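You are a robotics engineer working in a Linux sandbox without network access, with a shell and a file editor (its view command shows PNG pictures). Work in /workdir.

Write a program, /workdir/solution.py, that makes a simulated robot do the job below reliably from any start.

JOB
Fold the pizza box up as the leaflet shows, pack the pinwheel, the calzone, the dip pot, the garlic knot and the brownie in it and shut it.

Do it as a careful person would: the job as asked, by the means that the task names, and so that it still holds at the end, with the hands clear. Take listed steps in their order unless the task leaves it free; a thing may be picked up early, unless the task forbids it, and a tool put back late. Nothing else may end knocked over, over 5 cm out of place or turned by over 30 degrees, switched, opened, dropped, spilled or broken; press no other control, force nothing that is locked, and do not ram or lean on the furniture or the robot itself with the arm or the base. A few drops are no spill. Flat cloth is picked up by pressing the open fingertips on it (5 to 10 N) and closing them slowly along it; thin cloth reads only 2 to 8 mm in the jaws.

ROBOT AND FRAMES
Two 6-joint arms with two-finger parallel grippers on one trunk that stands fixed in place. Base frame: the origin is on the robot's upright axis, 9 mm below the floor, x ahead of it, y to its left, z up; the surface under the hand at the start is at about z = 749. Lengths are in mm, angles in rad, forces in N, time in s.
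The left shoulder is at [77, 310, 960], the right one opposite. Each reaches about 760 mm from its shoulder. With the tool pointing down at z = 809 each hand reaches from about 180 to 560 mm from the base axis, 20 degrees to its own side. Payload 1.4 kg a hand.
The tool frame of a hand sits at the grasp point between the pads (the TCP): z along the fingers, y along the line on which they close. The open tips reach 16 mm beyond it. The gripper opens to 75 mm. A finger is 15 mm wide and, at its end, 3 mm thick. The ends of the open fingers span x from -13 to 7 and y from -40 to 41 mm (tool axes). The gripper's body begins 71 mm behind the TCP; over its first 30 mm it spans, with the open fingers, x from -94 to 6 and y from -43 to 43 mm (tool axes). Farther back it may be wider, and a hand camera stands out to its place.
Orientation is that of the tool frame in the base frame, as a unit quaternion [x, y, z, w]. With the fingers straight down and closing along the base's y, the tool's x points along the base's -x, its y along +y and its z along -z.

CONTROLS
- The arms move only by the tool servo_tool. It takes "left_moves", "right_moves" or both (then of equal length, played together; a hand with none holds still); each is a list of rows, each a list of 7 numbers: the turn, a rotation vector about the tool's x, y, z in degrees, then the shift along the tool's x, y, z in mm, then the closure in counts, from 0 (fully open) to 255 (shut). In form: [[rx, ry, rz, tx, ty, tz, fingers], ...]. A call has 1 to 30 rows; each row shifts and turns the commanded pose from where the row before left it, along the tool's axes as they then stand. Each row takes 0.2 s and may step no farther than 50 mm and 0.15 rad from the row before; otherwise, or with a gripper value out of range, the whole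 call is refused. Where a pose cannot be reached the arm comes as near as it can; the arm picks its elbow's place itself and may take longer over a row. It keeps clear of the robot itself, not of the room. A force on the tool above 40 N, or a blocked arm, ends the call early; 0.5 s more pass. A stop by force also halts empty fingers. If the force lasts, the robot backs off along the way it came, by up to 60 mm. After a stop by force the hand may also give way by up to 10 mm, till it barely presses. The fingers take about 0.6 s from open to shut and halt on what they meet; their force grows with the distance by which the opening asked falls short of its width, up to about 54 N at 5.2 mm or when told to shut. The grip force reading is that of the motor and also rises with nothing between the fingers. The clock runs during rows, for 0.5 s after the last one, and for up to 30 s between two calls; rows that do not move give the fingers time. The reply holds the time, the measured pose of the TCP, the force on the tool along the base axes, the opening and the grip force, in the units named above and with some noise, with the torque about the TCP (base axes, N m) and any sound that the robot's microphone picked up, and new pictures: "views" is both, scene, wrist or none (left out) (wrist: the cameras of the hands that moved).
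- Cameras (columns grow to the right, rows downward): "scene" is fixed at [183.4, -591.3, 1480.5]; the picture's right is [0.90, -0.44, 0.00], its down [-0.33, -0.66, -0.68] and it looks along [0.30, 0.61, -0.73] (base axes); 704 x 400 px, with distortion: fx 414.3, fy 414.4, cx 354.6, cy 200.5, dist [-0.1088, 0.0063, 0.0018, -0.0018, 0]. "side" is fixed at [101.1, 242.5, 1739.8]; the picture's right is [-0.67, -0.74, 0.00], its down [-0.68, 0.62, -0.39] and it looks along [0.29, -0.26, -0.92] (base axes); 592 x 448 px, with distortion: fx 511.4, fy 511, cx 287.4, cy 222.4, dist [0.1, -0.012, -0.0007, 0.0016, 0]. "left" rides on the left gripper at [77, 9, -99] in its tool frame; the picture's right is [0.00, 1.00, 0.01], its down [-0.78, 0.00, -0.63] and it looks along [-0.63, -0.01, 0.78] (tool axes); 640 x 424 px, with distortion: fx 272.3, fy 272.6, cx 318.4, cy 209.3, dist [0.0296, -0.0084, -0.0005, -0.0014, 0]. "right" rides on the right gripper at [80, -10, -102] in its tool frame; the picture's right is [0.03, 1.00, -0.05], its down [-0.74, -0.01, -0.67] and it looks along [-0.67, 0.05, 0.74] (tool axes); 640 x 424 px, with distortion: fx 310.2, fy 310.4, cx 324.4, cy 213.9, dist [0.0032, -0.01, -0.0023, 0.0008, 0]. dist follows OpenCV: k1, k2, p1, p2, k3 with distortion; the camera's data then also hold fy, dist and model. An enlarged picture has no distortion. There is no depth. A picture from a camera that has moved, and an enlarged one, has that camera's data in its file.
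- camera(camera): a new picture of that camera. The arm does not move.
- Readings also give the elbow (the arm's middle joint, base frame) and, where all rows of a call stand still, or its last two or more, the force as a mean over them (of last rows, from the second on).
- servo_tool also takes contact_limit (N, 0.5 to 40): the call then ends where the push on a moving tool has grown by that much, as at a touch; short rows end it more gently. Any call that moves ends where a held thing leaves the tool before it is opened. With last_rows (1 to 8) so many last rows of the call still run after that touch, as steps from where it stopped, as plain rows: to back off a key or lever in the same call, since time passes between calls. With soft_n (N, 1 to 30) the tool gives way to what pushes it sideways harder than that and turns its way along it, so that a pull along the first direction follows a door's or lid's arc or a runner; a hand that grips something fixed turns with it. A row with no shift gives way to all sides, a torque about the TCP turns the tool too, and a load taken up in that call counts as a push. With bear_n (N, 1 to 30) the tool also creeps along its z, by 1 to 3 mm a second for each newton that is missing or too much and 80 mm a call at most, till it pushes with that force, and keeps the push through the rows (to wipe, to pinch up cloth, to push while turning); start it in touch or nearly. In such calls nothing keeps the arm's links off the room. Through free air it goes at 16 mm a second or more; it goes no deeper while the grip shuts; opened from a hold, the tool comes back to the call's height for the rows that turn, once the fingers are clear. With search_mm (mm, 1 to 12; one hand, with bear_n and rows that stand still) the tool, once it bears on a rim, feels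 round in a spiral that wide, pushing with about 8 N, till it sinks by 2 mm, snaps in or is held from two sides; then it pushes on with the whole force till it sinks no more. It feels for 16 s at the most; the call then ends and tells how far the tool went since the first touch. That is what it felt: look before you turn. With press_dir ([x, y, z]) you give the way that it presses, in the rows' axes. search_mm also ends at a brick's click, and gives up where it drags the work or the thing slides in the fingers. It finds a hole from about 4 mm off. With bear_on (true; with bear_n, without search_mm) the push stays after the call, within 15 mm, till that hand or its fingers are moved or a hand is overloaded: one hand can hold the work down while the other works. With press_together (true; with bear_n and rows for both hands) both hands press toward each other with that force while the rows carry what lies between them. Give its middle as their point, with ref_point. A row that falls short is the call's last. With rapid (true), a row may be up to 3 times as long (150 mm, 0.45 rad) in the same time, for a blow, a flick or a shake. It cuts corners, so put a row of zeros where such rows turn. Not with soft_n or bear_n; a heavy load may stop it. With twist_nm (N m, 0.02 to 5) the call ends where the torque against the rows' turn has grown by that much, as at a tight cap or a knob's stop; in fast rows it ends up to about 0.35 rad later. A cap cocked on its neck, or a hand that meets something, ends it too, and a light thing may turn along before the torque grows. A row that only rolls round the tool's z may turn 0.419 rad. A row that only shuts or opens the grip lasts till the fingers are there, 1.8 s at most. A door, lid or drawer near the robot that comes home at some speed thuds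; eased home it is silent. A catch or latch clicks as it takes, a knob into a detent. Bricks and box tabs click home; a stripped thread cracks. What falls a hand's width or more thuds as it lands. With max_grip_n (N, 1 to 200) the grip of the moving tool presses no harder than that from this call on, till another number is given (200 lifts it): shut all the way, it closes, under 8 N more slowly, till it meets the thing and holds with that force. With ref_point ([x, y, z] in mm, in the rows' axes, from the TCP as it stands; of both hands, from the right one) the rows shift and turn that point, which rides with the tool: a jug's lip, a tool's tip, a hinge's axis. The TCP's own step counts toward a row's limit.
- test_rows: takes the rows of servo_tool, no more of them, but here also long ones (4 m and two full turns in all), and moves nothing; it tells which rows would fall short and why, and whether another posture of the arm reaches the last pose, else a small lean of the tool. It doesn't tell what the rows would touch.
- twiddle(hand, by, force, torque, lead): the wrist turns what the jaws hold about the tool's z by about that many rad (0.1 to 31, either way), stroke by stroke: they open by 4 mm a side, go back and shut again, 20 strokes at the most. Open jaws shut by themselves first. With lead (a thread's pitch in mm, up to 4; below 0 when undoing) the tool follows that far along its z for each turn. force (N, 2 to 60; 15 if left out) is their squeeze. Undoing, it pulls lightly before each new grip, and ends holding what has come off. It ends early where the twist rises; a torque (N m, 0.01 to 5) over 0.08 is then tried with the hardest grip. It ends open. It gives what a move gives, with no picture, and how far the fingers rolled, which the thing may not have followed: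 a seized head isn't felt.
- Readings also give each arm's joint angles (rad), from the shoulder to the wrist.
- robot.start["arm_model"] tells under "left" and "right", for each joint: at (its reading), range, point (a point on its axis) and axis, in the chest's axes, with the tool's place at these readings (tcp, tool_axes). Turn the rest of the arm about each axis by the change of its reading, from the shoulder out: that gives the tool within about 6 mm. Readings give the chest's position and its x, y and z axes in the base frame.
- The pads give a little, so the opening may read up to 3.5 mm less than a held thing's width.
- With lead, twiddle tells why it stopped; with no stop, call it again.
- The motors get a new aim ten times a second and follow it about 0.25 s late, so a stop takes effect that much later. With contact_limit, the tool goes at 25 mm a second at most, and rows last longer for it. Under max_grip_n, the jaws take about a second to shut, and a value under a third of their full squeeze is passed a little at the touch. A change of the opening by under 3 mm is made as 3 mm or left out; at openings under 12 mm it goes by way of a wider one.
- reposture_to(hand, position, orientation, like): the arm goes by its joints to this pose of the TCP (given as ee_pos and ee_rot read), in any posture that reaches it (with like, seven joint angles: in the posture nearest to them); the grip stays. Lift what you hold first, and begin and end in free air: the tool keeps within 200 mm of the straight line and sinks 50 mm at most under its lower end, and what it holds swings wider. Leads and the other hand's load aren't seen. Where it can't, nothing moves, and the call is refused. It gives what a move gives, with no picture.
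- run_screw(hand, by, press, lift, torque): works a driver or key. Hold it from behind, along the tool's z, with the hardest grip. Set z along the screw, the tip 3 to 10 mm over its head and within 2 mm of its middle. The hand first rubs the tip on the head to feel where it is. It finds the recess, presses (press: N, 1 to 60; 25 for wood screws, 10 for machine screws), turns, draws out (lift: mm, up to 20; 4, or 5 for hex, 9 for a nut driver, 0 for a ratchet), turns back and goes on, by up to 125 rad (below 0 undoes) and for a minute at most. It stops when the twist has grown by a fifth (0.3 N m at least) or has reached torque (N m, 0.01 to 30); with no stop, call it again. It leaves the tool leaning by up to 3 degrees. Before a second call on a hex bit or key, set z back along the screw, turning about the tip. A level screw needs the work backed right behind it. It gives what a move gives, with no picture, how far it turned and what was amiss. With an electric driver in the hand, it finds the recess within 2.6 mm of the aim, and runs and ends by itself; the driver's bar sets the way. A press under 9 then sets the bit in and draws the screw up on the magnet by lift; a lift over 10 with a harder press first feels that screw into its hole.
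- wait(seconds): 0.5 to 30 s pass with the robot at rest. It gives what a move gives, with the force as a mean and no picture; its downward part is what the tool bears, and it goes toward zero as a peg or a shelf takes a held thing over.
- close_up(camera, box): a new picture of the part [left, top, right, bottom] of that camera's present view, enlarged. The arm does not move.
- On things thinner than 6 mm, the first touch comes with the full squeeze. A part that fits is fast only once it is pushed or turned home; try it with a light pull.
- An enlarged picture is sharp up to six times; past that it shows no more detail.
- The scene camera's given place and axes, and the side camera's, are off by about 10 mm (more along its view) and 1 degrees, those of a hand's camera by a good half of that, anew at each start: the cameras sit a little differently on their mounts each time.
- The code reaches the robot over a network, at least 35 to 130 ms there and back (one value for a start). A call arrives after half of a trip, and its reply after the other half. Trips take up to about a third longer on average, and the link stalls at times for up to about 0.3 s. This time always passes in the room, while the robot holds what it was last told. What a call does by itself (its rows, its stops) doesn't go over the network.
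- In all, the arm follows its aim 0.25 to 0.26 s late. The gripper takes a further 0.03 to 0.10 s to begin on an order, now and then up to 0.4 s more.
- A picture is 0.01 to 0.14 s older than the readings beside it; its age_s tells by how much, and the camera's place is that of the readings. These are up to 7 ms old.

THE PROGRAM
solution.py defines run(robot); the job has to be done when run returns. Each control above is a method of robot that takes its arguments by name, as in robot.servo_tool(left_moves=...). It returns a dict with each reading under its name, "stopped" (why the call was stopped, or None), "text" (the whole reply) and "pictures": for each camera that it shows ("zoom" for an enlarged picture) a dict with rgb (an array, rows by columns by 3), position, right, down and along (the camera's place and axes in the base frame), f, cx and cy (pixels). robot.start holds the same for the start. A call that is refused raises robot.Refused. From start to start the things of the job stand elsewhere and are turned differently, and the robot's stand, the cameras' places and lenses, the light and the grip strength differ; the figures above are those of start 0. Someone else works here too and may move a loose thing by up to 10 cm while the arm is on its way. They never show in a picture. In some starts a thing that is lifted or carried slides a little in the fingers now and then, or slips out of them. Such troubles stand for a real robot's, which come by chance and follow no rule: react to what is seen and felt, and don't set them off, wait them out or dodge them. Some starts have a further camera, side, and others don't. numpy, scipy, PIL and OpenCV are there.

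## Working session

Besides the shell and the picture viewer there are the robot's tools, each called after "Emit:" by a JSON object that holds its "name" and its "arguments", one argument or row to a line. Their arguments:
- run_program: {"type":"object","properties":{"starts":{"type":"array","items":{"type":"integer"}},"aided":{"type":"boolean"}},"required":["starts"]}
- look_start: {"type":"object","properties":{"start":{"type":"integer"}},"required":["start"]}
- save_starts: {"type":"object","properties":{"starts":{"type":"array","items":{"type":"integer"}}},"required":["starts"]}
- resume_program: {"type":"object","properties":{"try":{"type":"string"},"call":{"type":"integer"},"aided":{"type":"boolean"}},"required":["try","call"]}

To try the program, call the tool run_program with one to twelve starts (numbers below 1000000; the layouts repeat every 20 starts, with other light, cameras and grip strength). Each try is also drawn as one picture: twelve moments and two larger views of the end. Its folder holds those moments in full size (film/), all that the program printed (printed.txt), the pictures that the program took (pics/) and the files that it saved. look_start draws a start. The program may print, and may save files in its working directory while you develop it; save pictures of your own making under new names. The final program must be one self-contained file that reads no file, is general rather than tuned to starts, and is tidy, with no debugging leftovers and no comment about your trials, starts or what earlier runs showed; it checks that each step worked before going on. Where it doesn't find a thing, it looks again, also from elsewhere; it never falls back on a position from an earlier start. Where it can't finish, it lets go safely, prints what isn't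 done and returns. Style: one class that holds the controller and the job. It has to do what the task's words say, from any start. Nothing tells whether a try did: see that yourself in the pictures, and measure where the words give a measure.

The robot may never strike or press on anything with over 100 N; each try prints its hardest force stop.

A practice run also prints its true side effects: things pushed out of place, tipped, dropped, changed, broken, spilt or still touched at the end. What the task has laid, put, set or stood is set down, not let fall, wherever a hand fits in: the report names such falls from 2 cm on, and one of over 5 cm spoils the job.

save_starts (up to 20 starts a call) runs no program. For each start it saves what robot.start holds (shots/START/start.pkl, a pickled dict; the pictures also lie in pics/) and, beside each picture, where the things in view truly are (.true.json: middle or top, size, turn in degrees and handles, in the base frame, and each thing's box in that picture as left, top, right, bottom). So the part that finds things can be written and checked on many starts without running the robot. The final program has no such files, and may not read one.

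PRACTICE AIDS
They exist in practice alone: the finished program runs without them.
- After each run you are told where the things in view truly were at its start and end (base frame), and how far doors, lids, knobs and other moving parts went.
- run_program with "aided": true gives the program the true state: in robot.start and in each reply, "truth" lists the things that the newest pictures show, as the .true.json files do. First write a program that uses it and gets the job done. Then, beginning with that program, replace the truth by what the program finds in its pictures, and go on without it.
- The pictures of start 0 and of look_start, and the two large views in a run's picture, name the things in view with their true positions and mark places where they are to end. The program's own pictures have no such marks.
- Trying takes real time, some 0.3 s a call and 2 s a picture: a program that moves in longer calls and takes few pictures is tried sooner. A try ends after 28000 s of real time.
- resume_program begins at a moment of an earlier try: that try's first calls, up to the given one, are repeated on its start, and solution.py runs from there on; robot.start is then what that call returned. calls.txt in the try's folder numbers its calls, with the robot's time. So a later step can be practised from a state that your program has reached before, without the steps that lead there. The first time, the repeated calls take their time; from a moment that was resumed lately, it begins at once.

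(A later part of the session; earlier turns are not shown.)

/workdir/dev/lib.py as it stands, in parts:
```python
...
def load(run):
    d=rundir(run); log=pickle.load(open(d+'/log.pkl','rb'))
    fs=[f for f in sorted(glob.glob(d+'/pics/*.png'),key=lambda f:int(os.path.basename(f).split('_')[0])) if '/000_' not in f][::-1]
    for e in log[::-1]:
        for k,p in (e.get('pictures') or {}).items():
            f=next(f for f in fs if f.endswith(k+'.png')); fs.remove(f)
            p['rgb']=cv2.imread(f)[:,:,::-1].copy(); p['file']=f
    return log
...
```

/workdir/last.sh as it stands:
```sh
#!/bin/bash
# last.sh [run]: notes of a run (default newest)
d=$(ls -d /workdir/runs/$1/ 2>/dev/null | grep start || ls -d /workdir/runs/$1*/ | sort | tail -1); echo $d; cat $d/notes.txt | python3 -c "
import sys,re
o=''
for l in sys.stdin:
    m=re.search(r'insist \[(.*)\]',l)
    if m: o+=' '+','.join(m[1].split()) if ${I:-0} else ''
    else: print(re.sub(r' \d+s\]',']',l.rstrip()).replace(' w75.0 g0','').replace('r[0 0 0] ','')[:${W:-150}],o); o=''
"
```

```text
truly, at the start (base frame, mm): pizza box middle [322.0, -16.0, 748.0], turned 9.0 degrees; pinwheel middle [603.0, -59.0, 760.0], turned -176.0 degrees; pizza box inside top [322.0, -14.0, 749.0], turned 9.0 degrees; calzone middle [522.0, 191.0, 762.0], turned 177.0 degrees; dip pot middle [556.0, 117.0, 761.0], turned -125.0 degrees; garlic knot middle [558.0, 48.0, 762.0], turned -120.0 degrees; brownie middle [524.0, 278.0, 761.0], turned -74.0 degrees; pizza box lid middle [281.0, 230.0, 748.0], turned to 0.0 degrees (shut 90.0, open 0.0); pizza box right lid wing middle [391.0, 252.0, 748.0], turned to 0.0 degrees (shut 90.0, open 0.0); pizza box back wall middle [301.0, 110.0, 748.0], turned to -0.0 degrees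 (shut 90.0, open 0.0); pizza box lid flap middle [261.0, 346.0, 748.0], turned to 0.0 degrees (shut 90.0, open 0.0); pizza box right back ear middle [421.0, 129.0, 748.0], turned to 0.0 degrees (shut 90.0, open 0.0); pizza box left lid wing middle [170.0, 215.0, 748.0], turned to 0.0 degrees (shut 90.0, open 0.0); pizza box left front ear middle [222.0, -162.0, 748.0], turned to -0.0 degrees (shut 90.0, open 0.0); pizza box left side middle [201.0, -36.0, 748.0], turned to 0.0 degrees (shut 90.0, open 0.0); pizza box front wall middle [343.0, -141.0, 748.0], turned to -0.0 degrees (shut 90.0, open 0.0)
truly, at the end (base frame, mm): pizza box middle [386.0, -144.0, 748.0], turned 10.0 degrees; pinwheel middle [603.0, -59.0, 760.0], turned -176.0 degrees; pizza box inside top [386.0, -142.0, 750.0], turned 10.0 degrees; calzone middle [522.0, 191.0, 762.0], turned 177.0 degrees; dip pot middle [556.0, 117.0, 761.0], turned -125.0 degrees; garlic knot middle [558.0, 48.0, 762.0], turned -120.0 degrees; brownie middle [524.0, 278.0, 761.0], turned -74.0 degrees; pizza box lid flap middle [328.0, 191.0, 852.0], turned to 1.3 degrees (shut 90.0, open 0.0); pizza box left front ear middle [337.0, -253.0, 774.0], turned to 89.6 degrees (shut 90.0, open 0.0)
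truly, parts that move: pizza box lid turns from 90 (shut) to 0 (open) degrees: 0 at the start, -2.5 to 61 on the way, 29.5 at the end; pizza box right lid wing turns from 90 (shut) to 0 (open) degrees: 0 at the start, 0 to 0.1 on the way, 0.1 at the end; pizza box back wall turns from 90 (shut) to 0 (open) degrees: -0 at the start, -1.6 to 0.6 on the way, -0.5 at the end; pizza box lid flap turns from 90 (shut) to 0 (open) degrees: 0 at the start, 0 to 2.2 on the way, 1.3 at the end; pizza box right back ear turns from 90 (shut) to 0 (open) degrees: 0 at the start, -17.7 to 153.2 on the way, 82.4 at the end; pizza box left lid wing turns from 90 (shut) to 0 (open) degrees: 0 at the start, 0 to 0.1 on the way, 0.1 at the end; pizza box left front ear turns from 90 (shut) to 0 (open) degrees: -0 at the start, -33.4 to 152.6 on the way, 89.6 at the end; pizza box left side turns from 90 (shut) to 0 (open) degrees: 0 at the start, 0 to 148 on the way, 89.2 at the end
Could not fold the lid: the back wall does not stay folded
Could not fold the lid: the back wall does not stay folded
Not done: fold the lid, pack the food, shut the box

start 7: the program ran to its end; ended at 1664 s after 1398 calls; force stops 1, the hardest at 40 N; side effects: none; picture: runs/062_start7/film.png
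truly, at the start (base frame, mm): pizza box middle [386.0, -83.0, 740.0], turned 7.0 degrees; pinwheel middle [600.0, 184.0, 751.0], turned -176.0 degrees; pizza box inside top [386.0, -82.0, 741.0], turned 7.0 degrees; calzone middle [612.0, 118.0, 755.0], turned 172.0 degrees; dip pot middle [587.0, -102.0, 753.0], turned -140.0 degrees; garlic knot middle [599.0, -34.0, 755.0], turned -100.0 degrees; brownie middle [594.0, 47.0, 754.0], turned 64.0 degrees; pizza box left side middle [265.0, -99.0, 740.0], turned to 0.0 degrees (shut 90.0, open 0.0); pizza box left front ear middle [281.0, -225.0, 740.0], turned to -0.0 degrees (shut 90.0, open 0.0); pizza box lid middle [355.0, 164.0, 740.0], turned to 0.0 degrees (shut 90.0, open 0.0); pizza box left lid wing middle [243.0, 153.0, 740.0], turned to 0.0 degrees (shut 90.0, open 0.0); pizza box front wall middle [402.0, -210.0, 740.0], turned to -0.0 degrees (shut 90.0, open 0.0); pizza box back wall middle [370.0, 43.0, 740.0], turned to -0.0 degrees (shut 90.0, open 0.0); pizza box wall top middle [406.0, -238.0, 740.0], turned to -0.0 degrees (shut 90.0, open 0.0); pizza box left back ear middle [249.0, 27.0, 740.0], turned to 0.0 degrees (shut 90.0, open 0.0); pizza box inner wall middle [409.0, -267.0, 740.0], turned to 0.0 degrees (shut 90.0, open 0.0)
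truly, at the end (base frame, mm): pizza box middle [367.0, -152.0, 740.0], turned 1.0 degrees; pinwheel middle [423.0, -99.0, 750.0], turned -68.0 degrees; pizza box inside top [367.0, -150.0, 741.0], turned 1.0 degrees; calzone middle [311.0, -102.0, 754.0], turned 62.0 degrees; dip pot middle [412.0, -198.0, 752.0], turned 108.0 degrees; garlic knot middle [324.0, -209.0, 754.0], turned -43.0 degrees; brownie middle [350.0, -145.0, 753.0], turned -14.0 degrees; pizza box left front ear middle [302.0, -252.0, 765.0], turned to 89.6 degrees (shut 90.0, open 0.0); pizza box wall top middle [369.0, -251.0, 791.0], turned to 83.1 degrees (shut 90.0, open 0.0); dinner fork middle [393.0, -661.0, 711.0], turned 0.0 degrees; pizza box front wall middle [369.0, -254.0, 765.0], turned to 89.5 degrees (shut 90.0, open 0.0); pizza box inner wall middle [369.0, -247.0, 766.0], turned to 96.0 degrees (shut 90.0, open 0.0); pizza box lid flap middle [369.0, -243.0, 763.0], turned to 87.8 degrees (shut 90.0, open 0.0); dinner fork middle [393.0, -715.0, 711.0], turned -1.0 degrees; pizza box right front ear middle [436.0, -249.0, 765.0], turned to 89.6 degrees (shut 90.0, open 0.0); dinner fork middle [392.0, -769.0, 711.0], turned 0.0 degrees
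truly, parts that move: pizza box left side turns from 90 (shut) to 0 (open) degrees: 0 at the start, 0 to 145.8 on the way, 89.4 at the end; pizza box left front ear turns from 90 (shut) to 0 (open) degrees: -0 at the start, -26.9 to 156.7 on the way, 89.6 at the end; pizza box lid turns from 90 (shut) to 0 (open) degrees: 0 at the start, -2.3 to 92.4 on the way, 92.4 at the end; pizza box left lid wing turns from 90 (shut) to 0 (open) degrees: 0 at the start, 0 to 153.4 on the way, 89.4 at the end; pizza box front wall turns from 90 (shut) to 0 (open) degrees: -0 at the start, -0 to 90.5 on the way, 89.5 at the end; pizza box back wall turns from 90 (shut) to 0 (open) degrees: -0 at the start, -1.3 to 90.5 on the way, 89.6 at the end; pizza box wall top turns from 90 (shut) to 0 (open) degrees: -0 at the start, -0 to 98.2 on the way, 83.1 at the end; pizza box left back ear turns from 90 (shut) to 0 (open) degrees: 0 at the start, -26.8 to 145.6 on the way, 89.6 at the end
The box is folded, packed and shut.

start 8: the program ran to its end; ended at 1986 s after 1853 calls; force stops 0; side effects: none; picture: runs/062_start8/film.png
truly, at the start (base frame, mm): pizza box middle [290.0, -203.0, 733.0], turned -6.0 degrees; pinwheel middle [522.0, -76.0, 745.0], turned 143.0 degrees; pizza box inside top [290.0, -202.0, 735.0], turned -6.0 degrees; calzone middle [550.0, 113.0, 748.0], turned -36.0 degrees; dip pot middle [543.0, 42.0, 746.0], turned 141.0 degrees; garlic knot middle [513.0, -22.0, 747.0], turned -26.0 degrees; brownie middle [537.0, 229.0, 747.0], turned -3.0 degrees; pizza box back wall middle [303.0, -77.0, 733.0], turned to -0.0 degrees (shut 90.0, open 0.0); pizza box left side middle [168.0, -190.0, 733.0], turned to 0.0 degrees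 (shut 90.0, open 0.0); pizza box right side middle [411.0, -216.0, 733.0], turned to 0.0 degrees (shut 90.0, open 0.0); pizza box left back ear middle [182.0, -64.0, 733.0], turned to 0.0 degrees (shut 90.0, open 0.0); pizza box right back ear middle [424.0, -90.0, 733.0], turned to 0.0 degrees (shut 90.0, open 0.0); pizza box front wall middle [276.0, -330.0, 733.0], turned to -0.0 degrees (shut 90.0, open 0.0); pizza box wall top middle [273.0, -359.0, 733.0], turned to -0.0 degrees (shut 90.0, open 0.0); pizza box left front ear middle [155.0, -317.0, 733.0], turned to -0.0 degrees (shut 90.0, open 0.0); pizza box right front ear middle [398.0, -343.0, 733.0], turned to -0.0 degrees (shut 90.0, open 0.0)
truly, at the end (base frame, mm): pizza box middle [364.0, -193.0, 733.0], turned 3.0 degrees; pinwheel middle [522.0, -76.0, 745.0], turned 143.0 degrees; pizza box inside top [364.0, -192.0, 735.0], turned 3.0 degrees; calzone middle [550.0, 113.0, 748.0], turned -36.0 degrees; dip pot middle [544.0, 42.0, 746.0], turned 141.0 degrees; garlic knot middle [513.0, -22.0, 747.0], turned -26.0 degrees; brownie middle [537.0, 229.0, 747.0], turned -3.0 degrees; pizza box left front ear middle [301.0, -295.0, 759.0], turned to 89.6 degrees (shut 90.0, open 0.0); pizza box wall top middle [368.0, -292.0, 785.0], turned to 83.7 degrees (shut 90.0, open 0.0); pizza box front wall middle [369.0, -295.0, 759.0], turned to 89.5 degrees (shut 90.0, open 0.0); pizza box inner wall middle [368.0, -288.0, 760.0], turned to 95.4 degrees (shut 90.0, open 0.0); pizza box right front ear middle [435.0, -289.0, 759.0], turned to 89.6 degrees (shut 90.0, open 0.0); pizza box left side middle [267.0, -198.0, 759.0], turned to 89.1 degrees (shut 90.0, open 0.0); pizza box lid flap middle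 [348.0, 148.0, 834.0], turned to 1.3 degrees (shut 90.0, open 0.0)
truly, parts that move: pizza box back wall turns from 90 (shut) to 0 (open) degrees: -0 at the start, -1.3 to 2.6 on the way, 1.8 at the end; pizza box left side turns from 90 (shut) to 0 (open) degrees: 0 at the start, 0 to 150.9 on the way, 89.1 at the end; pizza box right side turns from 90 (shut) to 0 (open) degrees: 0 at the start, 0 to 148.2 on the way, 90.4 at the end; pizza box left back ear turns from 90 (shut) to 0 (open) degrees: 0 at the start, -44.8 to 148.6 on the way, 81.4 at the end; pizza box right back ear turns from 90 (shut) to 0 (open) degrees: 0 at the start, -34.3 to 152.2 on the way, 84.7 at the end; pizza box front wall turns from 90 (shut) to 0 (open) degrees: -0 at the start, -0 to 90.6 on the way, 89.5 at the end; pizza box wall top turns from 90 (shut) to 0 (open) degrees: -0 at the start, -0 to 98.4 on the way, 83.7 at the end; pizza box left front ear turns from 90 (shut) to 0 (open) degrees: -0 at the start, -44.8 to 155.7 on the way, 89.6 at the end
Could not lock the front wall: the front wall does not lock
Could not fold the lid: the back wall does not stay folded
Could not fold the lid: the back wall does not stay folded
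Not done: fold the lid, pack the food, shut the box

start 9: the program ran to its end; ended at 1538 s after 1357 calls; force stops 0; side effects: none; picture: runs/062_start9/film.png
truly, at the start (base frame, mm): pizza box middle [328.0, -105.0, 750.0], turned -16.0 degrees; pinwheel middle [569.0, 94.0, 762.0], turned -86.0 degrees; pizza box inside top [328.0, -103.0, 751.0], turned -16.0 degrees; calzone middle [565.0, 13.0, 764.0], turned 128.0 degrees; dip pot middle [566.0, -71.0, 763.0], turned 17.0 degrees; garlic knot middle [534.0, -223.0, 765.0], turned 0.0 degrees; brownie middle [553.0, -143.0, 763.0], turned 127.0 degrees; pizza box front wall middle [293.0, -227.0, 750.0], turned to -0.0 degrees (shut 90.0, open 0.0); pizza box wall top middle [285.0, -255.0, 750.0], turned to -0.0 degrees (shut 90.0, open 0.0); pizza box inner wall middle [277.0, -282.0, 750.0], turned to 0.0 degrees (shut 90.0, open 0.0); pizza box right front ear middle [410.0, -261.0, 750.0], turned to -0.0 degrees (shut 90.0, open 0.0); pizza box right side middle [445.0, -138.0, 750.0], turned to 0.0 degrees (shut 90.0, open 0.0); pizza box left front ear middle [175.0, -194.0, 750.0], turned to -0.0 degrees (shut 90.0, open 0.0); pizza box left side middle [210.0, -71.0, 750.0], turned to 0.0 degrees (shut 90.0, open 0.0); pizza box lid flap middle [428.0, 248.0, 750.0], turned to 0.0 degrees (shut 90.0, open 0.0); pizza box back wall middle [363.0, 18.0, 750.0], turned to -0.0 degrees (shut 90.0, open 0.0)
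truly, at the end (base frame, mm): pizza box middle [340.0, -136.0, 750.0], turned 2.0 degrees; pinwheel middle [393.0, -81.0, 761.0], turned 25.0 degrees; pizza box inside top [340.0, -134.0, 751.0], turned 2.0 degrees; calzone middle [294.0, -89.0, 763.0], turned 62.0 degrees; dip pot middle [391.0, -179.0, 762.0], turned -90.0 degrees; garlic knot middle [287.0, -186.0, 764.0], turned -61.0 degrees; brownie middle [339.0, -144.0, 762.0], turned -179.0 degrees; pizza box left front ear middle [276.0, -237.0, 776.0], turned to 89.6 degrees (shut 90.0, open 0.0); pizza box wall top middle [344.0, -234.0, 801.0], turned to 81.4 degrees (shut 90.0, open 0.0); pizza box front wall middle [344.0, -238.0, 775.0], turned to 89.5 degrees (shut 90.0, open 0.0); pizza box inner wall middle [343.0, -231.0, 777.0], turned to 97.7 degrees (shut 90.0, open 0.0); pizza box lid flap middle [343.0, -226.0, 773.0], turned to 85.6 degrees (shut 90.0, open 0.0); pizza box right front ear middle [411.0, -232.0, 775.0], turned to 89.6 degrees (shut 90.0, open 0.0); pizza box left side middle [243.0, -139.0, 775.0], turned to 89.6 degrees (shut 90.0, open 0.0); pizza box left lid wing middle [248.0, -135.0, 777.0], turned to 89.5 degrees (shut 90.0, open 0.0)
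truly, parts that move: pizza box front wall turns from 90 (shut) to 0 (open) degrees: -0 at the start, -0 to 90.6 on the way, 89.5 at the end; pizza box wall top turns from 90 (shut) to 0 (open) degrees: -0 at the start, -0.1 to 98.3 on the way, 81.4 at the end; pizza box inner wall turns from 90 (shut) to 0 (open) degrees: 0 at the start, 0 to 109.7 on the way, 97.7 at the end; pizza box right front ear turns from 90 (shut) to 0 (open) degrees: -0 at the start, -33 to 153.6 on the way, 89.6 at the end; pizza box right side turns from 90 (shut) to 0 (open) degrees: 0 at the start, 0 to 147.9 on the way, 90.1 at the end; pizza box left front ear turns from 90 (shut) to 0 (open) degrees: -0 at the start, -32 to 150.4 on the way, 89.6 at the end; pizza box left side turns from 90 (shut) to 0 (open) degrees: 0 at the start, 0 to 147.7 on the way, 89.6 at the end; pizza box lid flap turns from 90 (shut) to 0 (open) degrees: 0 at the start, -19.5 to 122 on the way, 85.6 at the end
The box is folded, packed and shut.

start 14: the program ran to its end; ended at 1703 s after 1555 calls; force stops 0; side effects: pz calzone broken; picture: runs/062_start14/film.png
truly, at the start (base frame, mm): pizza box middle [294.0, -97.0, 735.0], turned 11.0 degrees; pinwheel middle [560.0, 109.0, 748.0], turned 129.0 degrees; pizza box inside top [294.0, -96.0, 737.0], turned 11.0 degrees; calzone middle [557.0, 18.0, 750.0], turned -113.0 degrees; dip pot middle [568.0, -55.0, 748.0], turned 19.0 degrees; garlic knot middle [525.0, -136.0, 751.0], turned 51.0 degrees; brownie middle [540.0, -224.0, 750.0], turned 77.0 degrees; pizza box back wall middle [270.0, 28.0, 735.0], turned to -0.0 degrees (shut 90.0, open 0.0); pizza box lid middle [247.0, 148.0, 735.0], turned to -0.0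 degrees (shut 90.0, open 0.0); pizza box left back ear middle [150.0, 4.0, 735.0], turned to 0.0 degrees (shut 90.0, open 0.0); pizza box left lid wing middle [136.0, 130.0, 735.0], turned to 0.0 degrees (shut 90.0, open 0.0); pizza box right back ear middle [390.0, 50.0, 735.0], turned to 0.0 degrees (shut 90.0, open 0.0); pizza box right lid wing middle [357.0, 172.0, 735.0], turned to 0.0 degrees (shut 90.0, open 0.0); pizza box lid flap middle [225.0, 263.0, 735.0], turned to 0.0 degrees (shut 90.0, open 0.0); pizza box inner wall middle [329.0, -279.0, 735.0], turned to 0.0 degrees (shut 90.0, open 0.0); pizza box left side middle [174.0, -120.0, 735.0], turned to 0.0 degrees (shut 90.0, open 0.0)
truly, at the end (base frame, mm): pizza box middle [346.0, -136.0, 735.0], turned -2.0 degrees; pinwheel middle [393.0, -78.0, 747.0], turned 75.0 degrees; pizza box inside top [347.0, -134.0, 737.0], turned -2.0 degrees; calzone middle [396.0, -178.0, 749.0], turned -119.0 degrees; dip pot middle [298.0, -78.0, 747.0], turned 127.0 degrees; garlic knot middle [290.0, -190.0, 750.0], turned 178.0 degrees; brownie middle [335.0, -143.0, 749.0], turned 177.0 degrees; pizza box wall top middle [344.0, -234.0, 787.0], turned to 82.0 degrees (shut 90.0, open 0.0); pizza box left front ear middle [277.0, -232.0, 761.0], turned to 89.6 degrees (shut 90.0, open 0.0); pizza box front wall middle [344.0, -238.0, 761.0], turned to 89.5 degrees (shut 90.0, open 0.0); pizza box inner wall middle [344.0, -231.0, 762.0], turned to 97.1 degrees (shut 90.0, open 0.0); pizza box lid flap middle [344.0, -226.0, 759.0], turned to 85.5 degrees (shut 90.0, open 0.0); pizza box right front ear middle [411.0, -236.0, 761.0], turned to 89.6 degrees (shut 90.0, open 0.0); island left top drawer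 middle [370.0, -848.0, 756.0], slid to 0.0 (shut 0.0, open 472.0)
truly, parts that move: pizza box back wall turns from 90 (shut) to 0 (open) degrees: -0 at the start, -0.9 to 90.5 on the way, 87.6 at the end; pizza box lid turns from 90 (shut) to 0 (open) degrees: -0 at the start, -2.3 to 94.3 on the way, 94.3 at the end; pizza box left back ear turns from 90 (shut) to 0 (open) degrees: 0 at the start, -28.9 to 150 on the way, 89.5 at the end; pizza box left lid wing turns from 90 (shut) to 0 (open) degrees: 0 at the start, 0 to 153.9 on the way, 89.3 at the end; pizza box right back ear turns from 90 (shut) to 0 (open) degrees: 0 at the start, -41 to 155.1 on the way, 89.5 at the end; pizza box right lid wing turns from 90 (shut) to 0 (open) degrees: 0 at the start, -0.4 to 154.5 on the way, 89.7 at the end; pizza box lid flap turns from 90 (shut) to 0 (open) degrees: 0 at the start, -19.1 to 111.6 on the way, 85.5 at the end; pizza box inner wall turns from 90 (shut) to 0 (open) degrees: 0 at the start, 0 to 111 on the way, 97.1 at the end
The box is folded, packed and shut.

start 18: the program ran to its end; ended at 2294 s after 1941 calls; force stops 0; side effects: none; picture: runs/062_start18/film.png
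truly, at the start (base frame, mm): pizza box middle [383.0, -59.0, 747.0], turned 12.0 degrees; pinwheel middle [586.0, -40.0, 760.0], turned 178.0 degrees; pizza box inside top [382.0, -58.0, 749.0], turned 12.0 degrees; calzone middle [582.0, 59.0, 760.0], turned -97.0 degrees; dip pot middle [580.0, 137.0, 760.0], turned -97.0 degrees; garlic knot middle [595.0, -198.0, 762.0], turned -100.0 degrees; brownie middle [593.0, -118.0, 760.0], turned 112.0 degrees; pizza box left side middle [263.0, -84.0, 747.0], turned to 0.0 degrees (shut 90.0, open 0.0); pizza box left front ear middle [289.0, -209.0, 747.0], turned to -0.0 degrees (shut 90.0, open 0.0); pizza box front wall middle [408.0, -184.0, 747.0], turned to -0.0 degrees (shut 90.0, open 0.0); pizza box wall top middle [414.0, -212.0, 747.0], turned to -0.0 degrees (shut 90.0, open 0.0); pizza box inner wall middle [420.0, -240.0, 747.0], turned to 0.0 degrees (shut 90.0, open 0.0); pizza box lid middle [332.0, 185.0, 747.0], turned to 0.0 degrees (shut 90.0, open 0.0); pizza box left lid wing middle [222.0, 166.0, 747.0], turned to 0.0 degrees (shut 90.0, open 0.0); pizza box back wall middle [357.0, 65.0, 747.0], turned to -0.0 degrees (shut 90.0, open 0.0); pizza box left back ear middle [238.0, 40.0, 747.0], turned to 0.0 degrees (shut 90.0, open 0.0)
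truly, at the end (base frame, mm): pizza box middle [377.0, -145.0, 747.0], turned 6.0 degrees; pinwheel middle [423.0, -90.0, 759.0], turned -149.0 degrees; pizza box inside top [377.0, -144.0, 749.0], turned 6.0 degrees; calzone middle [330.0, -94.0, 760.0], turned 8.0 degrees; dip pot middle [341.0, -201.0, 759.0], turned -125.0 degrees; garlic knot middle [428.0, -199.0, 761.0], turned 25.0 degrees; brownie middle [385.0, -147.0, 759.0], turned 21.0 degrees; pizza box left front ear middle [321.0, -251.0, 773.0], turned to 89.6 degrees (shut 90.0, open 0.0); pizza box wall top middle [388.0, -243.0, 799.0], turned to 82.1 degrees (shut 90.0, open 0.0); pizza box front wall middle [388.0, -246.0, 773.0], turned to 89.5 degrees (shut 90.0, open 0.0); pizza box inner wall middle [387.0, -239.0, 774.0], turned to 97.0 degrees (shut 90.0, open 0.0); pizza box lid flap middle [387.0, -235.0, 772.0], turned to 85.9 degrees (shut 90.0, open 0.0); pizza box right front ear middle [455.0, -236.0, 773.0], turned to 89.6 degrees (shut 90.0, open 0.0); pizza box left side middle [281.0, -156.0, 773.0], turned to 89.5 degrees (shut 90.0, open 0.0); pizza box left lid wing middle [285.0, -151.0, 775.0], turned to 88.8 degrees (shut 90.0, open 0.0)
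truly, parts that move: pizza box left side turns from 90 (shut) to 0 (open) degrees: 0 at the start, 0 to 147.2 on the way, 89.5 at the end; pizza box left front ear turns from 90 (shut) to 0 (open) degrees: -0 at the start, -29.6 to 144 on the way, 89.6 at the end; pizza box front wall turns from 90 (shut) to 0 (open) degrees: -0 at the start, -0.2 to 90.6 on the way, 89.5 at the end; pizza box wall top turns from 90 (shut) to 0 (open) degrees: -0 at the start, -0 to 98.4 on the way, 82.1 at the end; pizza box inner wall turns from 90 (shut) to 0 (open) degrees: 0 at the start, 0 to 109.6 on the way, 97 at the end; pizza box lid turns from 90 (shut) to 0 (open) degrees: 0 at the start, -1.7 to 93.9 on the way, 93.9 at the end; pizza box left lid wing turns from 90 (shut) to 0 (open) degrees: 0 at the start, 0 to 152.9 on the way, 88.8 at the end; pizza box back wall turns from 90 (shut) to 0 (open) degrees: -0 at the start, -0.8 to 90.4 on the way, 87.6 at the end
Could not raise the sides: the far side does not stay folded
The box is folded, packed and shut.
```

```bash
cd /workdir && W=150 ./last.sh 062_start0 | sed -n '/MARK front up/,$p' | cut -c1-170 | head -70
```

```text
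[632] MARK front up 
[632] margins [37.8, -35.7] 
[639]   confirm 906 2367 906 
[641] L [-103 35 19] e[-6 5 -9] r[1 1 0] w56.0 g0 | 
[643] L w2.1 g54 | ns=90 nfe=87 X=372 
[645] L [-103 36 18] e[-6 6 -10] r[1 1 0] w2.1 g54 | 
[647] R [-2 -141 84] e[-2 3 0] r[1 0 0] w74.6 g0 | nfe=90 front=88 wt=4 iw=3 
[663] R [-3 -118 27] e[-3 4 6] r[2 1 0] w75.0 g2 | front=90 wt=98 iw=56 
[665] R [-2 -107 16] e[-2 5 2] r[1 1 0] w74.8 g1 | wt=97 iw=51 
[673] R [-3 -93 8] e[-3 3 -1] r[2 1 0] w34.2 g1 | iw=60 Y=-140 
[675] R w8.5 g54 | wt=71 iw=109 X=370 
[677] R [-1 -98 10] e[-1 0 1] r[2 0 -1] w8.8 g54 | wt=76 iw=105 
[679] R [2 -96 10] e[2 2 1] r[6 1 0] w9.4 g54 | wt=78 iw=103 X=372 Y=-137 
[681] !! ['heard: click, click'] 
[681] R [4 -93 17] e[4 5 8] r[8 1 1] w10.1 g55 | ns=91 wt=80 iw=101 bw=2 Y=-135 YAW=11 TILT=2 
[685] R [5 -95 88] e[5 3 -1] r[0 -1 0] w40.0 g0 | bw=1 X=370 Y=-132 
[687] L [-99 31 25] e[-2 1 -3] r[0 1 0] w2.1 g54 | X=376 Y=-145 TILT=4 
[689] L [-100 34 92] e[-3 4 -11] r[1 1 0] w40.0 g0 | bw=-0 YAW=9 TILT=0 
[697]   fits [[1153, 45], [1234, 49], [1241, 47]] 
[697] seen [1.2 1.  0.3] WRONG nfe=97(90)  WRONG front=38(90)  WRONG wt=66(79)  WRONG iw=60(100) | 
[697]   unclear [far front ear, near front ear, front wall, wall top, inner wall] 
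[703]   fits [[2793, 49], [2557, 50], [3307, 54]] 
[703] seen [0.6 1.  0.2] WRONG wt=114(79)  WRONG iw=68(100) | 
[703] first back wall -1.33 90 
[703] margins [-14.3, 9.48] 
[708]   confirm 1290 3016 1290 
[710] R [-1 -95 22] e[-1 3 0] w56.0 g0 | 
[712] R w8.5 g54 | Y=-141 
[714] R [1 -95 22] e[1 3 0] w8.5 g54 | 
[716] L [-39 379 24] e[-9 5 -1] r[1 2 0] | 
[718] R [-1 -98 28] e[-1 0 -4] r[-1 0 0] w8.5 g54 | lid=-2 TILT=8 
[720] L [-33 332 62] e[-3 9 -5] r[2 0 0] | lid=0 Y=-143 
[722] R [1 -101 23] e[1 -3 1] w8.5 g54 | lid=8 Y=-147 TILT=0 
[724] L [-33 222 224] e[-3 4 -9] r[2 1 0] | ns=90 lid=44 flap=2 
[728] L [-32 -10 233] e[-2 1 -12] r[1 1 0] w40.0 g0 | 
[730] L [-29 310 262] e[1 -3 -5] r[1 1 1] w40.0 g0 | 
[732] R [0 -100 24] e[0 -2 2] w8.5 g54 | 
[734] R [5 -100 96] e[5 -2 -1] r[0 -1 0] w39.6 g0 | iw=100 
[740]   fits [[1540, 53], [1565, 54]] 
[740] seen [0.3 1.2 0.3] WRONG wt=114(79)  WRONG iw=68(100) | lid=25 
[740] AGAIN back wall 1.33 90 
[740] margins [-20.2, 6.68] 
[745]   confirm 1061 2949 1061 
[747] R [0 -97 22] e[0 1 0] w55.6 g0 | 
[749] R w8.5 g54 | iw=101 Y=-144 
[751] R [1 -97 22] e[1 1 0] w8.5 g53 | 
[753] L [-37 341 27] e[-7 7 -3] r[1 1 -1] | lid=35 
[755] L [-32 219 227] e[-2 1 -6] r[1 0 0] | lid=60 
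[759] L [-32 -10 234] e[-2 1 -11] r[1 1 0] w40.0 g0 | 
[761] L [-28 310 263] e[2 -3 -4] r[1 0 1] w40.0 g0 | 
[763] R [0 -98 23] e[0 0 1] w8.5 g54 | 
[765] R [4 -98 97] e[4 0 0] r[0 -1 0] w39.6 g0 | iw=99 
[771]   fits [[1332, 48], [1285, 48]] 
[771] seen [-0.3  0.7  0.2] WRONG wt=114(80)  WRONG iw=68(99) | lid=27 
[771] AGAIN back wall 2.67 90 
[771] margins [-6.30, 6.21] 
[776]   confirm 1024 2900 1024 
[778] R [-1 -97 21] e[-1 1 -1] w55.6 g0 | 
[780] R w8.5 g54 | iw=100 
[782] R [-1 -98 21] e[-1 0 -1] w8.5 g54 | 
[784] L [-38 339 26] e[-8 6 -3] r[1 1 -1] | lid=35 
[786] L [-30 219 227] e[0 1 -6] r[1 0 0] | lid=60 
[790] L [-33 -11 233] e[-3 0 -12] r[2 1 0] w40.0 g0 | Y=-146 
[792] L [-28 309 261] e[2 -4 -5] r[1 0 1] w40.0 g0 | 
[794] R [0 -99 23] e[0 -1 1] w8.5 g54 | 
[796] R [4 -98 95] e[4 0 -2] r[0 -1 0] w39.6 g0 | iw=99 
[802]   fits [[1406, 49], [1354, 48]] 
[802] seen [-1.   0.6 -0. ] WRONG wt=114(80) | lid=28 
[802] AGAIN back wall 1.33 90 
[802] margins [-7.30, 6.11] 
```

```bash
cd /workdir && for s in 0 1 2 3 4 5 6 7 8 9 14 18; do echo "== $s"; grep -E "TROUBLE|AGAIN|!!.*(force|stopp|left the)|real" runs/062_start$s/notes.txt | sed -E 's/ [0-9]+s\]/]/' | cut -c1-90 | tr '\n' ';' | sed 's/AGAIN back wall[^;]*;//g'; echo; done
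```

```text
== 0
[130] !! stopped in row 4 (right hand): the held thing left the tool; the commanded pose i;[740] [771] [802] [833] [891] [969] [1000] [1031] [1062] [1093] [1136] real 2424.6 cpu 188.9;
== 1
[126] !! stopped in row 9 (left hand): the force on the tool passed its limit at 40 N (the;[126] TROUBLE stopped in row 9 (left hand): the force on the tool passed its limit at 40 N;[144] AGAIN far side 12.5 10.0;[302] AGAIN near side 0.00 10.0;[341] AGAIN near side 3.50 20.0;[380] AGAIN near side 12.0 30.0;[882] [913] [971] [1002] [1033] [1115] [1146] [1177] [1208] [1239] [1282] real 2687.1 cpu 193.0;
== 2
[828] TROUBLE the arm would meet the other arm;[850] [897] TROUBLE the arm would meet the other arm;[913] [971] [1004] [1035] [1117] [1148] [1179] [1212] [1243] [1286] real 2664.9 cpu 263.1;
== 3
[140] AGAIN far side 3.50 10.0;[310] AGAIN near side 0.50 10.0;[349] AGAIN near side 6.00 20.0;[364] !! stopped in row 6 (left hand): the force on the tool passed its limit at 40 N (the;[364] TROUBLE stopped in row 6 (left hand): the force on the tool passed its limit at 40 N;[380] AGAIN near side 6.00 30.0;[951] [982] [1013] [1044] [1102] [1180] [1211] [1269] [1300] [1331] [1378] real 2874.4 cpu 221.8;
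== 4
[729] [760] [791] [849] [880] [958] [989] [1020] [1051] [1082] [1125] real 2409.0 cpu 170.4;
== 5
[1012] TROUBLE the pinwheel has slipped from the fingers;[1376] real 2705.8 cpu 261.4;
== 6
[126] !! stopped in row 8 (left hand): the force on the tool passed its limit at 40 N (the;[126] TROUBLE stopped in row 8 (left hand): the force on the tool passed its limit at 40 N;[142] AGAIN far side 15.0 10.0;[159] !! stopped in row 5 (right hand): the held thing left the tool; the commanded pose i;[618] !! stopped in row 11 (right hand): the arm was blocked; the commanded pose is now th;[618] TROUBLE stopped in row 11 (right hand): the arm was blocked; the commanded pose is n;[651] !! stopped in row 7 (right hand): the arm was blocked; the commanded pose is now the;[651] TROUBLE stopped in row 7 (right hand): the arm was blocked; the commanded pose is no;[796] [827] [858] [889] [920] [998] [1029] [1062] [1095] [1128] [1173] real 2505.3 cpu 172.5;
== 7
[124] !! stopped in row 8 (left hand): the force on the tool passed its limit at 40 N (the;[124] TROUBLE stopped in row 8 (left hand): the force on the tool passed its limit at 40 N;[140] AGAIN near side 18.0 7.20;[715] TROUBLE the arm would meet the other arm;[743] [1398] real 3042.1 cpu 416.8;
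== 8
[1457] [1488] [1519] [1550] [1581] [1659] [1690] [1748] [1779] [1810] [1853] real 3912.6 cpu 383.7;
== 9
[1357] real 2717.9 cpu 264.8;
== 14
[639] !! stopped in row 11 (right hand): the arm was blocked; the commanded pose is now th;[639] TROUBLE stopped in row 11 (right hand): the arm was blocked; the commanded pose is n;[837] TROUBLE the arm would meet the robot's body;[853] AGAIN near wing 0.00 157;[869] TROUBLE the arm would meet the robot's body;[885] AGAIN near wing 0.00 157;[1221] !! stopped in row 7 (right hand): the held thing left the tool; the commanded pose ;[1221] TROUBLE the calzone has slipped from the fingers;[1555] real 3063.1 cpu 351.1;
== 18
[304] AGAIN far side 6.00 10.0;[412] AGAIN far side 22.5 147;[475] AGAIN far side 18.0 147;[540] AGAIN far side 24.0 147;[603] AGAIN far side 23.5 147;[666] AGAIN far side 9.50 147;[1449] TROUBLE the pinwheel has slipped from the fingers;[1584] TROUBLE the calzone has slipped from the fingers;[1634] TROUBLE the calzone has slipped from the fingers;[1941] real 3793.1 cpu 348.9;
```

```bash
cd /workdir && for r in 059_start3 062_start3 062_start5 062_start9; do echo == $r; W=130 ./last.sh $r | sed -n '/first back wall/,$p' | head -17; done; diff <(sed -n '/^def raise_lid/,/^def fold_lid_edge/p' runs/059_start3/solution.py) <(sed -n '/^def raise_lid/,/^def fold_lid_edge/p' runs/062_start3/solution.py)
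```

```text
== 059_start3
[871] first back wall -0.25 90 
[871] margins [-36.0, -36.0] 
[871] move [ 382.7 -203.4  733.4    6.4] by [-12.6  26.2   0.   -0.9] 22.0 [61.7] 
[878] R [-2 -96 21] e[-2 2 -1] w55.6 g0 | 
[880] R w8.6 g51 | Y=-200 
[890] R [-1 -97 25] e[-1 1 3] w8.6 g51 | X=365 Y=-177 
[892] R [5 -98 95] e[5 0 -2] r[0 -1 0] w39.5 g0 | iw=99 
[898] seen | 
[898] margins [-36.0, 20.4] 
[905] R [-2 -96 21] e[-2 2 -1] r[0 1 0] w55.6 g0 | 
[907] R w8.6 g51 | iw=100 Y=-175 
[909] R [-1 -96 20] e[-1 2 -2] w8.6 g51 | 
[911] L [-36 374 26] e[-6 -1 0] r[0 1 0] w74.9 g0 | 
[913] R [2 -97 28] e[2 1 -4] r[-1 0 0] w8.6 g51 | lid=-3 X=370 TILT=8 
[915] L [-30 327 65] e[0 4 -2] r[1 0 0] w74.9 g0 | lid=1 
[917] R [3 -101 21] e[3 -3 -1] w8.6 g50 | lid=8 Y=-180 TILT=0 
[919] L [-29 222 229] e[1 5 -4] r[1 0 0] w74.9 g0 | lid=15 flap=2 
== 062_start3
[887] first back wall 0.00 90 
[887] margins [-36.7, -36.7] 
[887] move [ 373.5 -209.6  733.6    0.9] by [-11.9  23.6   0.    4. ] 21.2 [71.6] 
[892]   confirm 2214 4496 2214 
[894] R [-1 -100 20] e[-1 -2 -2] w55.9 g0 | 
[896] R w8.6 g51 | Y=-211 
[906] R [-2 -100 23] e[-2 -2 1] w8.6 g51 | X=355 Y=-187 YAW=5 
[908] R [4 -98 94] e[4 0 -3] r[0 -1 0] w39.5 g0 | iw=99 
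[914]   fits [[2286, 61]] 
[914] seen [-0.8  0.8  0. ] | 
[914] margins [-36.7, 21.0] 
[919]   confirm 1792 4038 1792 
[921] R [-3 -99 21] e[-3 -1 -1] w55.6 g0 | 
[923] R w8.6 g51 | wt=81 
[925] R [-4 -99 20] e[-4 -1 -2] r[0 1 0] w8.6 g51 | 
[927] L [-31 373 26] e[-1 -1 0] w74.9 g0 | 
[929] R [-1 -100 27] e[-1 -2 -5] r[-1 0 0] w8.6 g50 | lid=-3 X=358 TILT=8 
== 062_start5
[693] first back wall 1.17 90 
[693] margins [-33.7, 18.2] 
[698]   confirm 2428 4439 2428 
[700] R [1 -100 22] e[1 -2 0] r[0 0 -1] w55.9 g0 | 
[702] R w8.6 g55 | Y=-152 
[704] R [1 -100 21] e[1 -2 -1] w8.6 g55 | 
[706] L [-36 373 26] e[-6 -2 0] r[0 1 0] w75.1 g0 | 
[708] R [-3 -99 27] e[-3 -1 -5] r[-1 0 0] w8.6 g55 | lid=-2 Y=-150 TILT=8 
[710] L [-30 327 64] e[0 4 -3] r[1 0 0] w75.1 g0 | lid=0 X=374 
[712] R [-1 -101 21] e[-1 -3 -1] w8.6 g55 | lid=7 Y=-154 TILT=0 
[714] L [-29 219 229] e[1 1 -3] r[1 0 0] w75.1 g0 | lid=14 flap=2 
[718] L [-25 -10 243] e[5 2 -2] r[1 0 0] w40.0 g0 | lid=27 
[720] L [-27 306 265] e[3 -7 -2] r[0 0 1] w40.0 g0 | lid=10 flap=1 
[722] R [-2 -101 26] e[-2 -3 4] w8.6 g55 | X=377 
[724] R [4 -98 95] e[4 0 -2] w39.7 g0 | 
[730]   fits [[2380, 59], [2380, 59]] 
[730] seen [-0.   0.6  0. ] | 
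== 062_start9
[715] first back wall -1.17 90 
[715] margins [-100.8, -77.3] 
[715] move [371.2  -0.3 751.   -9.2] by [ -37.5 -151.6    0.    12.2] 21.5 [72.8] 
[722]   confirm 1615 4315 1615 
[724] R [-1 -95 23] e[-1 3 1] w56.0 g0 | 
[726] R w8.6 g52 | Y=4 
[736] R [0 -97 24] e[0 1 2] w8.6 g52 | X=336 Y=-149 YAW=3 
[738] R [5 -96 97] e[5 2 0] r[0 -1 0] w39.6 g0 | 
[744]   fits [[1929, 55]] 
[744] seen [-0.3  0.6 -0. ] | 
[744] margins [7.39, 23.5] 
[751]   confirm 1524 3863 1524 
[753] R [-1 -96 24] e[-1 2 2] w55.6 g0 | 
[755] R w8.6 g52 | Y=-147 
[757] R [-2 -97 22] e[-2 1 0] w8.6 g52 | 
[759] L [-35 373 27] e[-5 -1 1] r[0 1 0] | 
[761] R [-1 -98 29] e[-1 0 -3] r[-1 0 0] w8.6 g52 | iw=101 lid=-2 X=338 TILT=8 
```

```bash
cd /workdir && for r in runs/059_start* runs/062_start*; do r=$(basename $r); echo -n "$r: "; W=130 ./last.sh $r | sed -n '/first back wall/,$p' | grep -E "^\[[0-9]+\] L" | head -5 | sed -E 's/.*\| *//' | tr '\n' ';' ; echo; done; python3 - <<'E'
import pickle
for r in ('062_start0','062_start5','062_start3','059_start3'):
    L=pickle.load(open(f'/workdir/runs/{r}/log.pkl','rb'))
    o=[]
    for e in L:
        for t in e.get('truth') or []:
            if 'back ear' in t['name']: o.append((t['name'][10:],round(t['now'])))
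    d={}
    for k,v in o: d.setdefault(k,[]); 
    for k,v in o:
        if not d[k] or abs(d[k][-1]-v)>1: d[k].append(v)
    print(r,{k:v[-8:] for k,v in d.items()})
E
```

```text
059_start10: ;lid=0 ;lid=15 flap=2 ;lid=25 ;flap=0 ;
059_start11: ;lid=0 ;lid=14 flap=2 ;lid=25 ;;
059_start12: 
059_start13: ;lid=1 ;lid=14 flap=2 ;lid=25 X=418 ;;
059_start15: 
059_start19: ;lid=0 Y=-184 ;lid=15 flap=2 ;lid=27 ;;
059_start3: ;lid=1 ;lid=15 flap=2 ;lid=27 ;nbe=87 ;
059_start6: 
062_start0: ;lid=0 Y=-143 ;ns=90 lid=44 flap=2 ;;;
062_start1: ;lid=0 ;lid=46 flap=2 ;;;
062_start14: ;lid=1 ;lid=15 flap=2 ;lid=26 ;;
062_start18: ;lid=2 ;lid=14 flap=2 ;lid=27 ;lid=10 ;
062_start2: ;lid=0 ;wt=81 lid=38 flap=2 ;wt=85 iw=96 flap=-2 X=411 Y=-155 ;wt=82 iw=99 lid=54 flap=2 X=405 Y=-132 ;
062_start3: ;lid=0 ;lid=38 flap=2 ;;;
062_start4: ;lid=1 Y=-134 ;lid=45 flap=2 ;;;
062_start5: ;lid=0 X=374 ;lid=14 flap=2 ;lid=27 ;lid=10 flap=1 ;
062_start6: ;lid=1 Y=-151 ;lid=45 flap=2 ;;;
062_start7: ;lid=0 ;lid=18 flap=2 ;wt=85 iw=96 flap=-2 X=408 Y=-178 ;wt=83 iw=98 lid=32 flap=2 X=405 Y=-159 ;
062_start8: ;lid=0 Y=-193 ;ns=89 lid=38 flap=2 ;nbe=82 ;;
062_start9: ;lid=1 ;lid=14 flap=2 ;lid=27 ;lid=10 ;
062_start0 {'left back ear': [77, 92, 105, 130, 147, 145, 85, 79], 'right back ear': [104, 134, 153, 151, 142, 146, 141, 84]}
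062_start5 {'right back ear': [136, 152, 143, 150, 148, 144, 85, 90], 'left back ear': [92, 108, 128, 150, 147, 145, 86, 90]}
062_start3 {'right back ear': [119, 137, 151, 144, 147, 145, 149, 86], 'left back ear': [61, 81, 97, 107, 122, 145, 85, 80]}
059_start3 {'right back ear': [150, 148, 145, 148, 86, 84, 86, 90], 'left back ear': [97, 110, 126, 148, 87, 83, 87, 90]}
```

View /workdir/runs/062_start0/film.png

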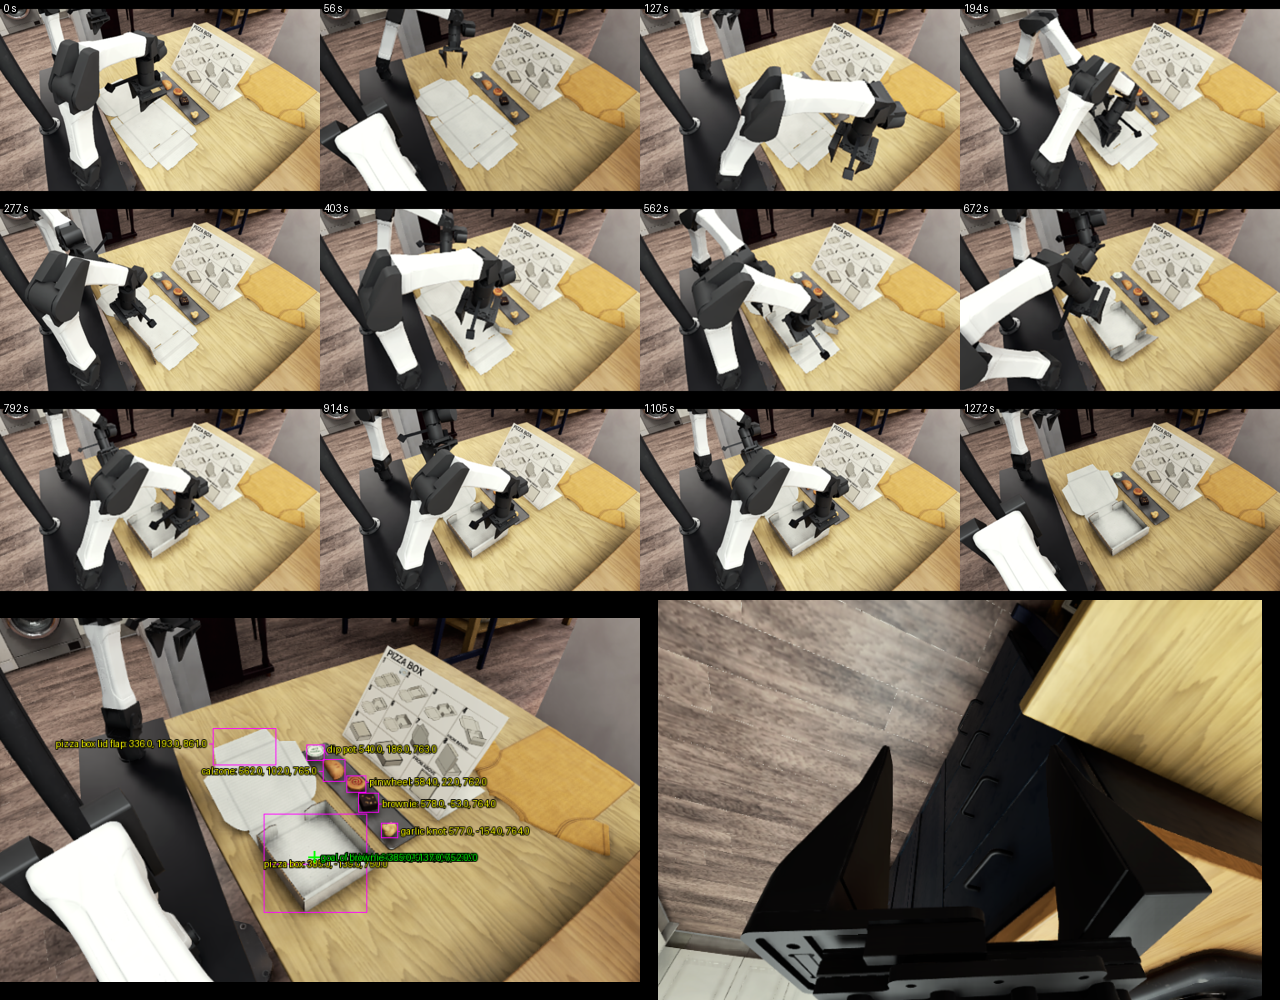

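```bash
cd /workdir && cat > dev/ears.py <<'E'
import pickle,sys,glob
for r in sorted(glob.glob('/workdir/runs/'+sys.argv[1]+'*')):
    L=pickle.load(open(f'{r}/log.pkl','rb')); d={}
    for e in L:
        for t in e.get('truth') or []:
            if sys.argv[2] in t['name']: d.setdefault(t['name'][10:],[]).append((e['n'],e['clock'],t['now']))
    for k,v in d.items():
        i=max(range(len(v)),key=lambda i:v[i][2]); top=v[i][2]; o=[]; last=999
        for n,c,a in v[i:]:
            if a<110 and abs(a-last)>0.9: o.append('%d:%.1f'%(n,a)); last=a
        print(r[-7:],k,'top %.0f'%top,' '.join(o[:9]))
E
python3 dev/ears.py 062 "back ear"; grep -n MARK runs/062_start0/notes.txt runs/062_start3/notes.txt | cut -d: -f3 | tr '\n' ' '
```

```text
[99 148s] MARK cal [207 262s] MARK near side [336 402s] MARK far side [393 449s] MARK far back ear [477 520s] MARK near back ear [538 573s] MARK near front ear [597 624s] MARK far front ear [632 668s] MARK front up [99 139s] MARK cal [244 311s] MARK far side [499 619s] MARK near side [583 689s] MARK far back ear [642 733s] MARK near back ear [732 815s] MARK near front ear [791 862s] MARK far front ear [826 908s] MARK front up Traceback (most recent call last):
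  File "/workdir/dev/ears.py", line 6, in <module>
    if sys.argv[2] in t['name']: d.setdefault(t['name'][10:],[]).append((e['n'],e['clock'],t['now']))
                                                                                ~^^^^^^^^^
KeyError: 'clock'
```

```bash
cd /workdir && sed -i "s/e\['clock'\]/e.get('clock')/" dev/ears.py && python3 dev/ears.py 062 "back ear"
```

```text
_start0 left back ear top 147 467:85.1 530:78.9
_start0 right back ear top 153 383:84.0 986:83.1
_start1 left back ear top 148 574:85.8 662:77.5
_start1 right back ear top 150 517:84.3
start14 right back ear top 155 408:85.6 1509:89.9
start14 left back ear top 150 492:86.0 1509:89.9
start18 left back ear top 148 983:84.0 1248:85.2 1437:84.0 1895:89.8
start18 right back ear top 150 899:85.7 1895:89.8
_start2 right back ear top 154 410:85.6 980:84.6
_start2 left back ear top 149 500:81.3
_start3 right back ear top 151 573:85.9 1247:85.0
_start3 left back ear top 146 632:85.4 726:80.2
_start4 right back ear top 152 379:83.1
_start4 left back ear top 151 436:84.3 499:78.9
_start5 right back ear top 152 412:85.2 1330:89.8
_start5 left back ear top 151 469:85.5 1330:89.8
_start6 left back ear top 151 467:86.6 484:84.9 528:77.3
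_start6 right back ear top 153 410:84.2 587:82.6
_start7 right back ear top 152 408:84.8 1352:90.0
_start7 left back ear top 146 465:84.1 1122:80.8 1352:90.0
_start8 right back ear top 152 377:85.7 1590:84.8
_start8 left back ear top 149 434:85.3 522:80.2 1443:81.5
_start9 right back ear top 150 391:85.4 1311:90.0
_start9 left back ear top 152 448:85.4 1311:90.0
```

```bash
cd /workdir && for s in 0 6 5; do W=130 ./last.sh 062_start$s | sed -n '/MARK near back ear/,/MARK near front ear/p' | grep -v -E "fits|confirm|margins"; done
```

```text
[477] MARK near back ear 
[477] first near front ear -19.0 153 
[486] L [-106 68 21] e[-8 6 -7] r[1 1 0] w56.0 g0 | 
[488] L w2.1 g53 | ns=91 X=371 
[490] L [-106 66 22] e[-8 4 -6] r[1 1 0] w2.1 g54 | 
[492] R [-135 -120 29] e[-4 3 1] r[0 1 0] w0.0 g41 | 
[524] R [-68 -68 27] e[-2 1 -1] r[0 3 0] w0.0 g41 | nfe=141 
[526] R [-58 -121 95] e[4 1 0] w0.0 g41 | nfe=80 
[528] L [-100 59 28] e[-2 -3 0] w2.1 g54 | ns=89 X=378 Y=-127 TILT=2 
[530] L [-102 62 97] e[-4 0 -6] r[0 1 0] w40.0 g0 | nbe=79 TILT=0 
[538] seen [-0.1  0.2  0.1] | 
[538] MARK near front ear 
[477] MARK near back ear 
[477] first near front ear -15.0 153 
[484] L [-100 69 18] e[-2 7 -10] r[2 0 0] w55.6 g0 | nbe=85 
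[486] L w2.2 g50 | ns=90 X=389 
[488] L [-97 68 19] e[1 6 -9] r[1 0 0] w2.2 g50 | 
[490] R [-131 -123 28] e[-2 3 0] w0.0 g35 | 
[522] R [-69 -69 27] e[-2 0 -1] r[1 3 0] w0.0 g35 | nfe=149 
[524] R [-58 -121 93] e[3 1 -2] r[0 -1 0] w0.0 g34 | nfe=86 
[526] L [-97 61 26] e[1 -1 -2] w2.2 g50 | ns=88 X=394 Y=-149 TILT=2 
[528] L [-96 64 95] e[2 2 -8] r[1 0 0] w40.1 g0 | nbe=77 TILT=0 
[536] seen [-0.5  0.8  0. ] | 
[536] MARK near front ear 
[479] MARK near back ear 
[479] first near front ear -9.00 153 
[486] L [-98 63 27] e[0 1 -1] r[0 0 1] w55.9 g0 | 
[488] L w2.2 g55 | ns=90 Y=-144 
[490] L [-99 59 29] e[-1 -3 1] w2.2 g55 | 
[492] R [-129 -127 30] e[-4 1 2] w0.0 g43 | 
[524] R [-65 -69 27] e[1 0 -1] r[0 2 0] w0.0 g42 | nfe=148 
[526] R [-58 -123 93] e[3 -1 -2] r[0 -1 0] w0.0 g42 | nfe=85 
[528] L [-98 59 29] e[0 -3 1] r[-1 0 0] w2.2 g55 | ns=89 X=378 Y=-147 
[530] L [-97 60 102] e[1 -2 -1] r[-1 0 0] w40.2 g0 | ns=86 
[536] seen [0.  0.2 0. ] | 
[536] MARK near front ear 
```

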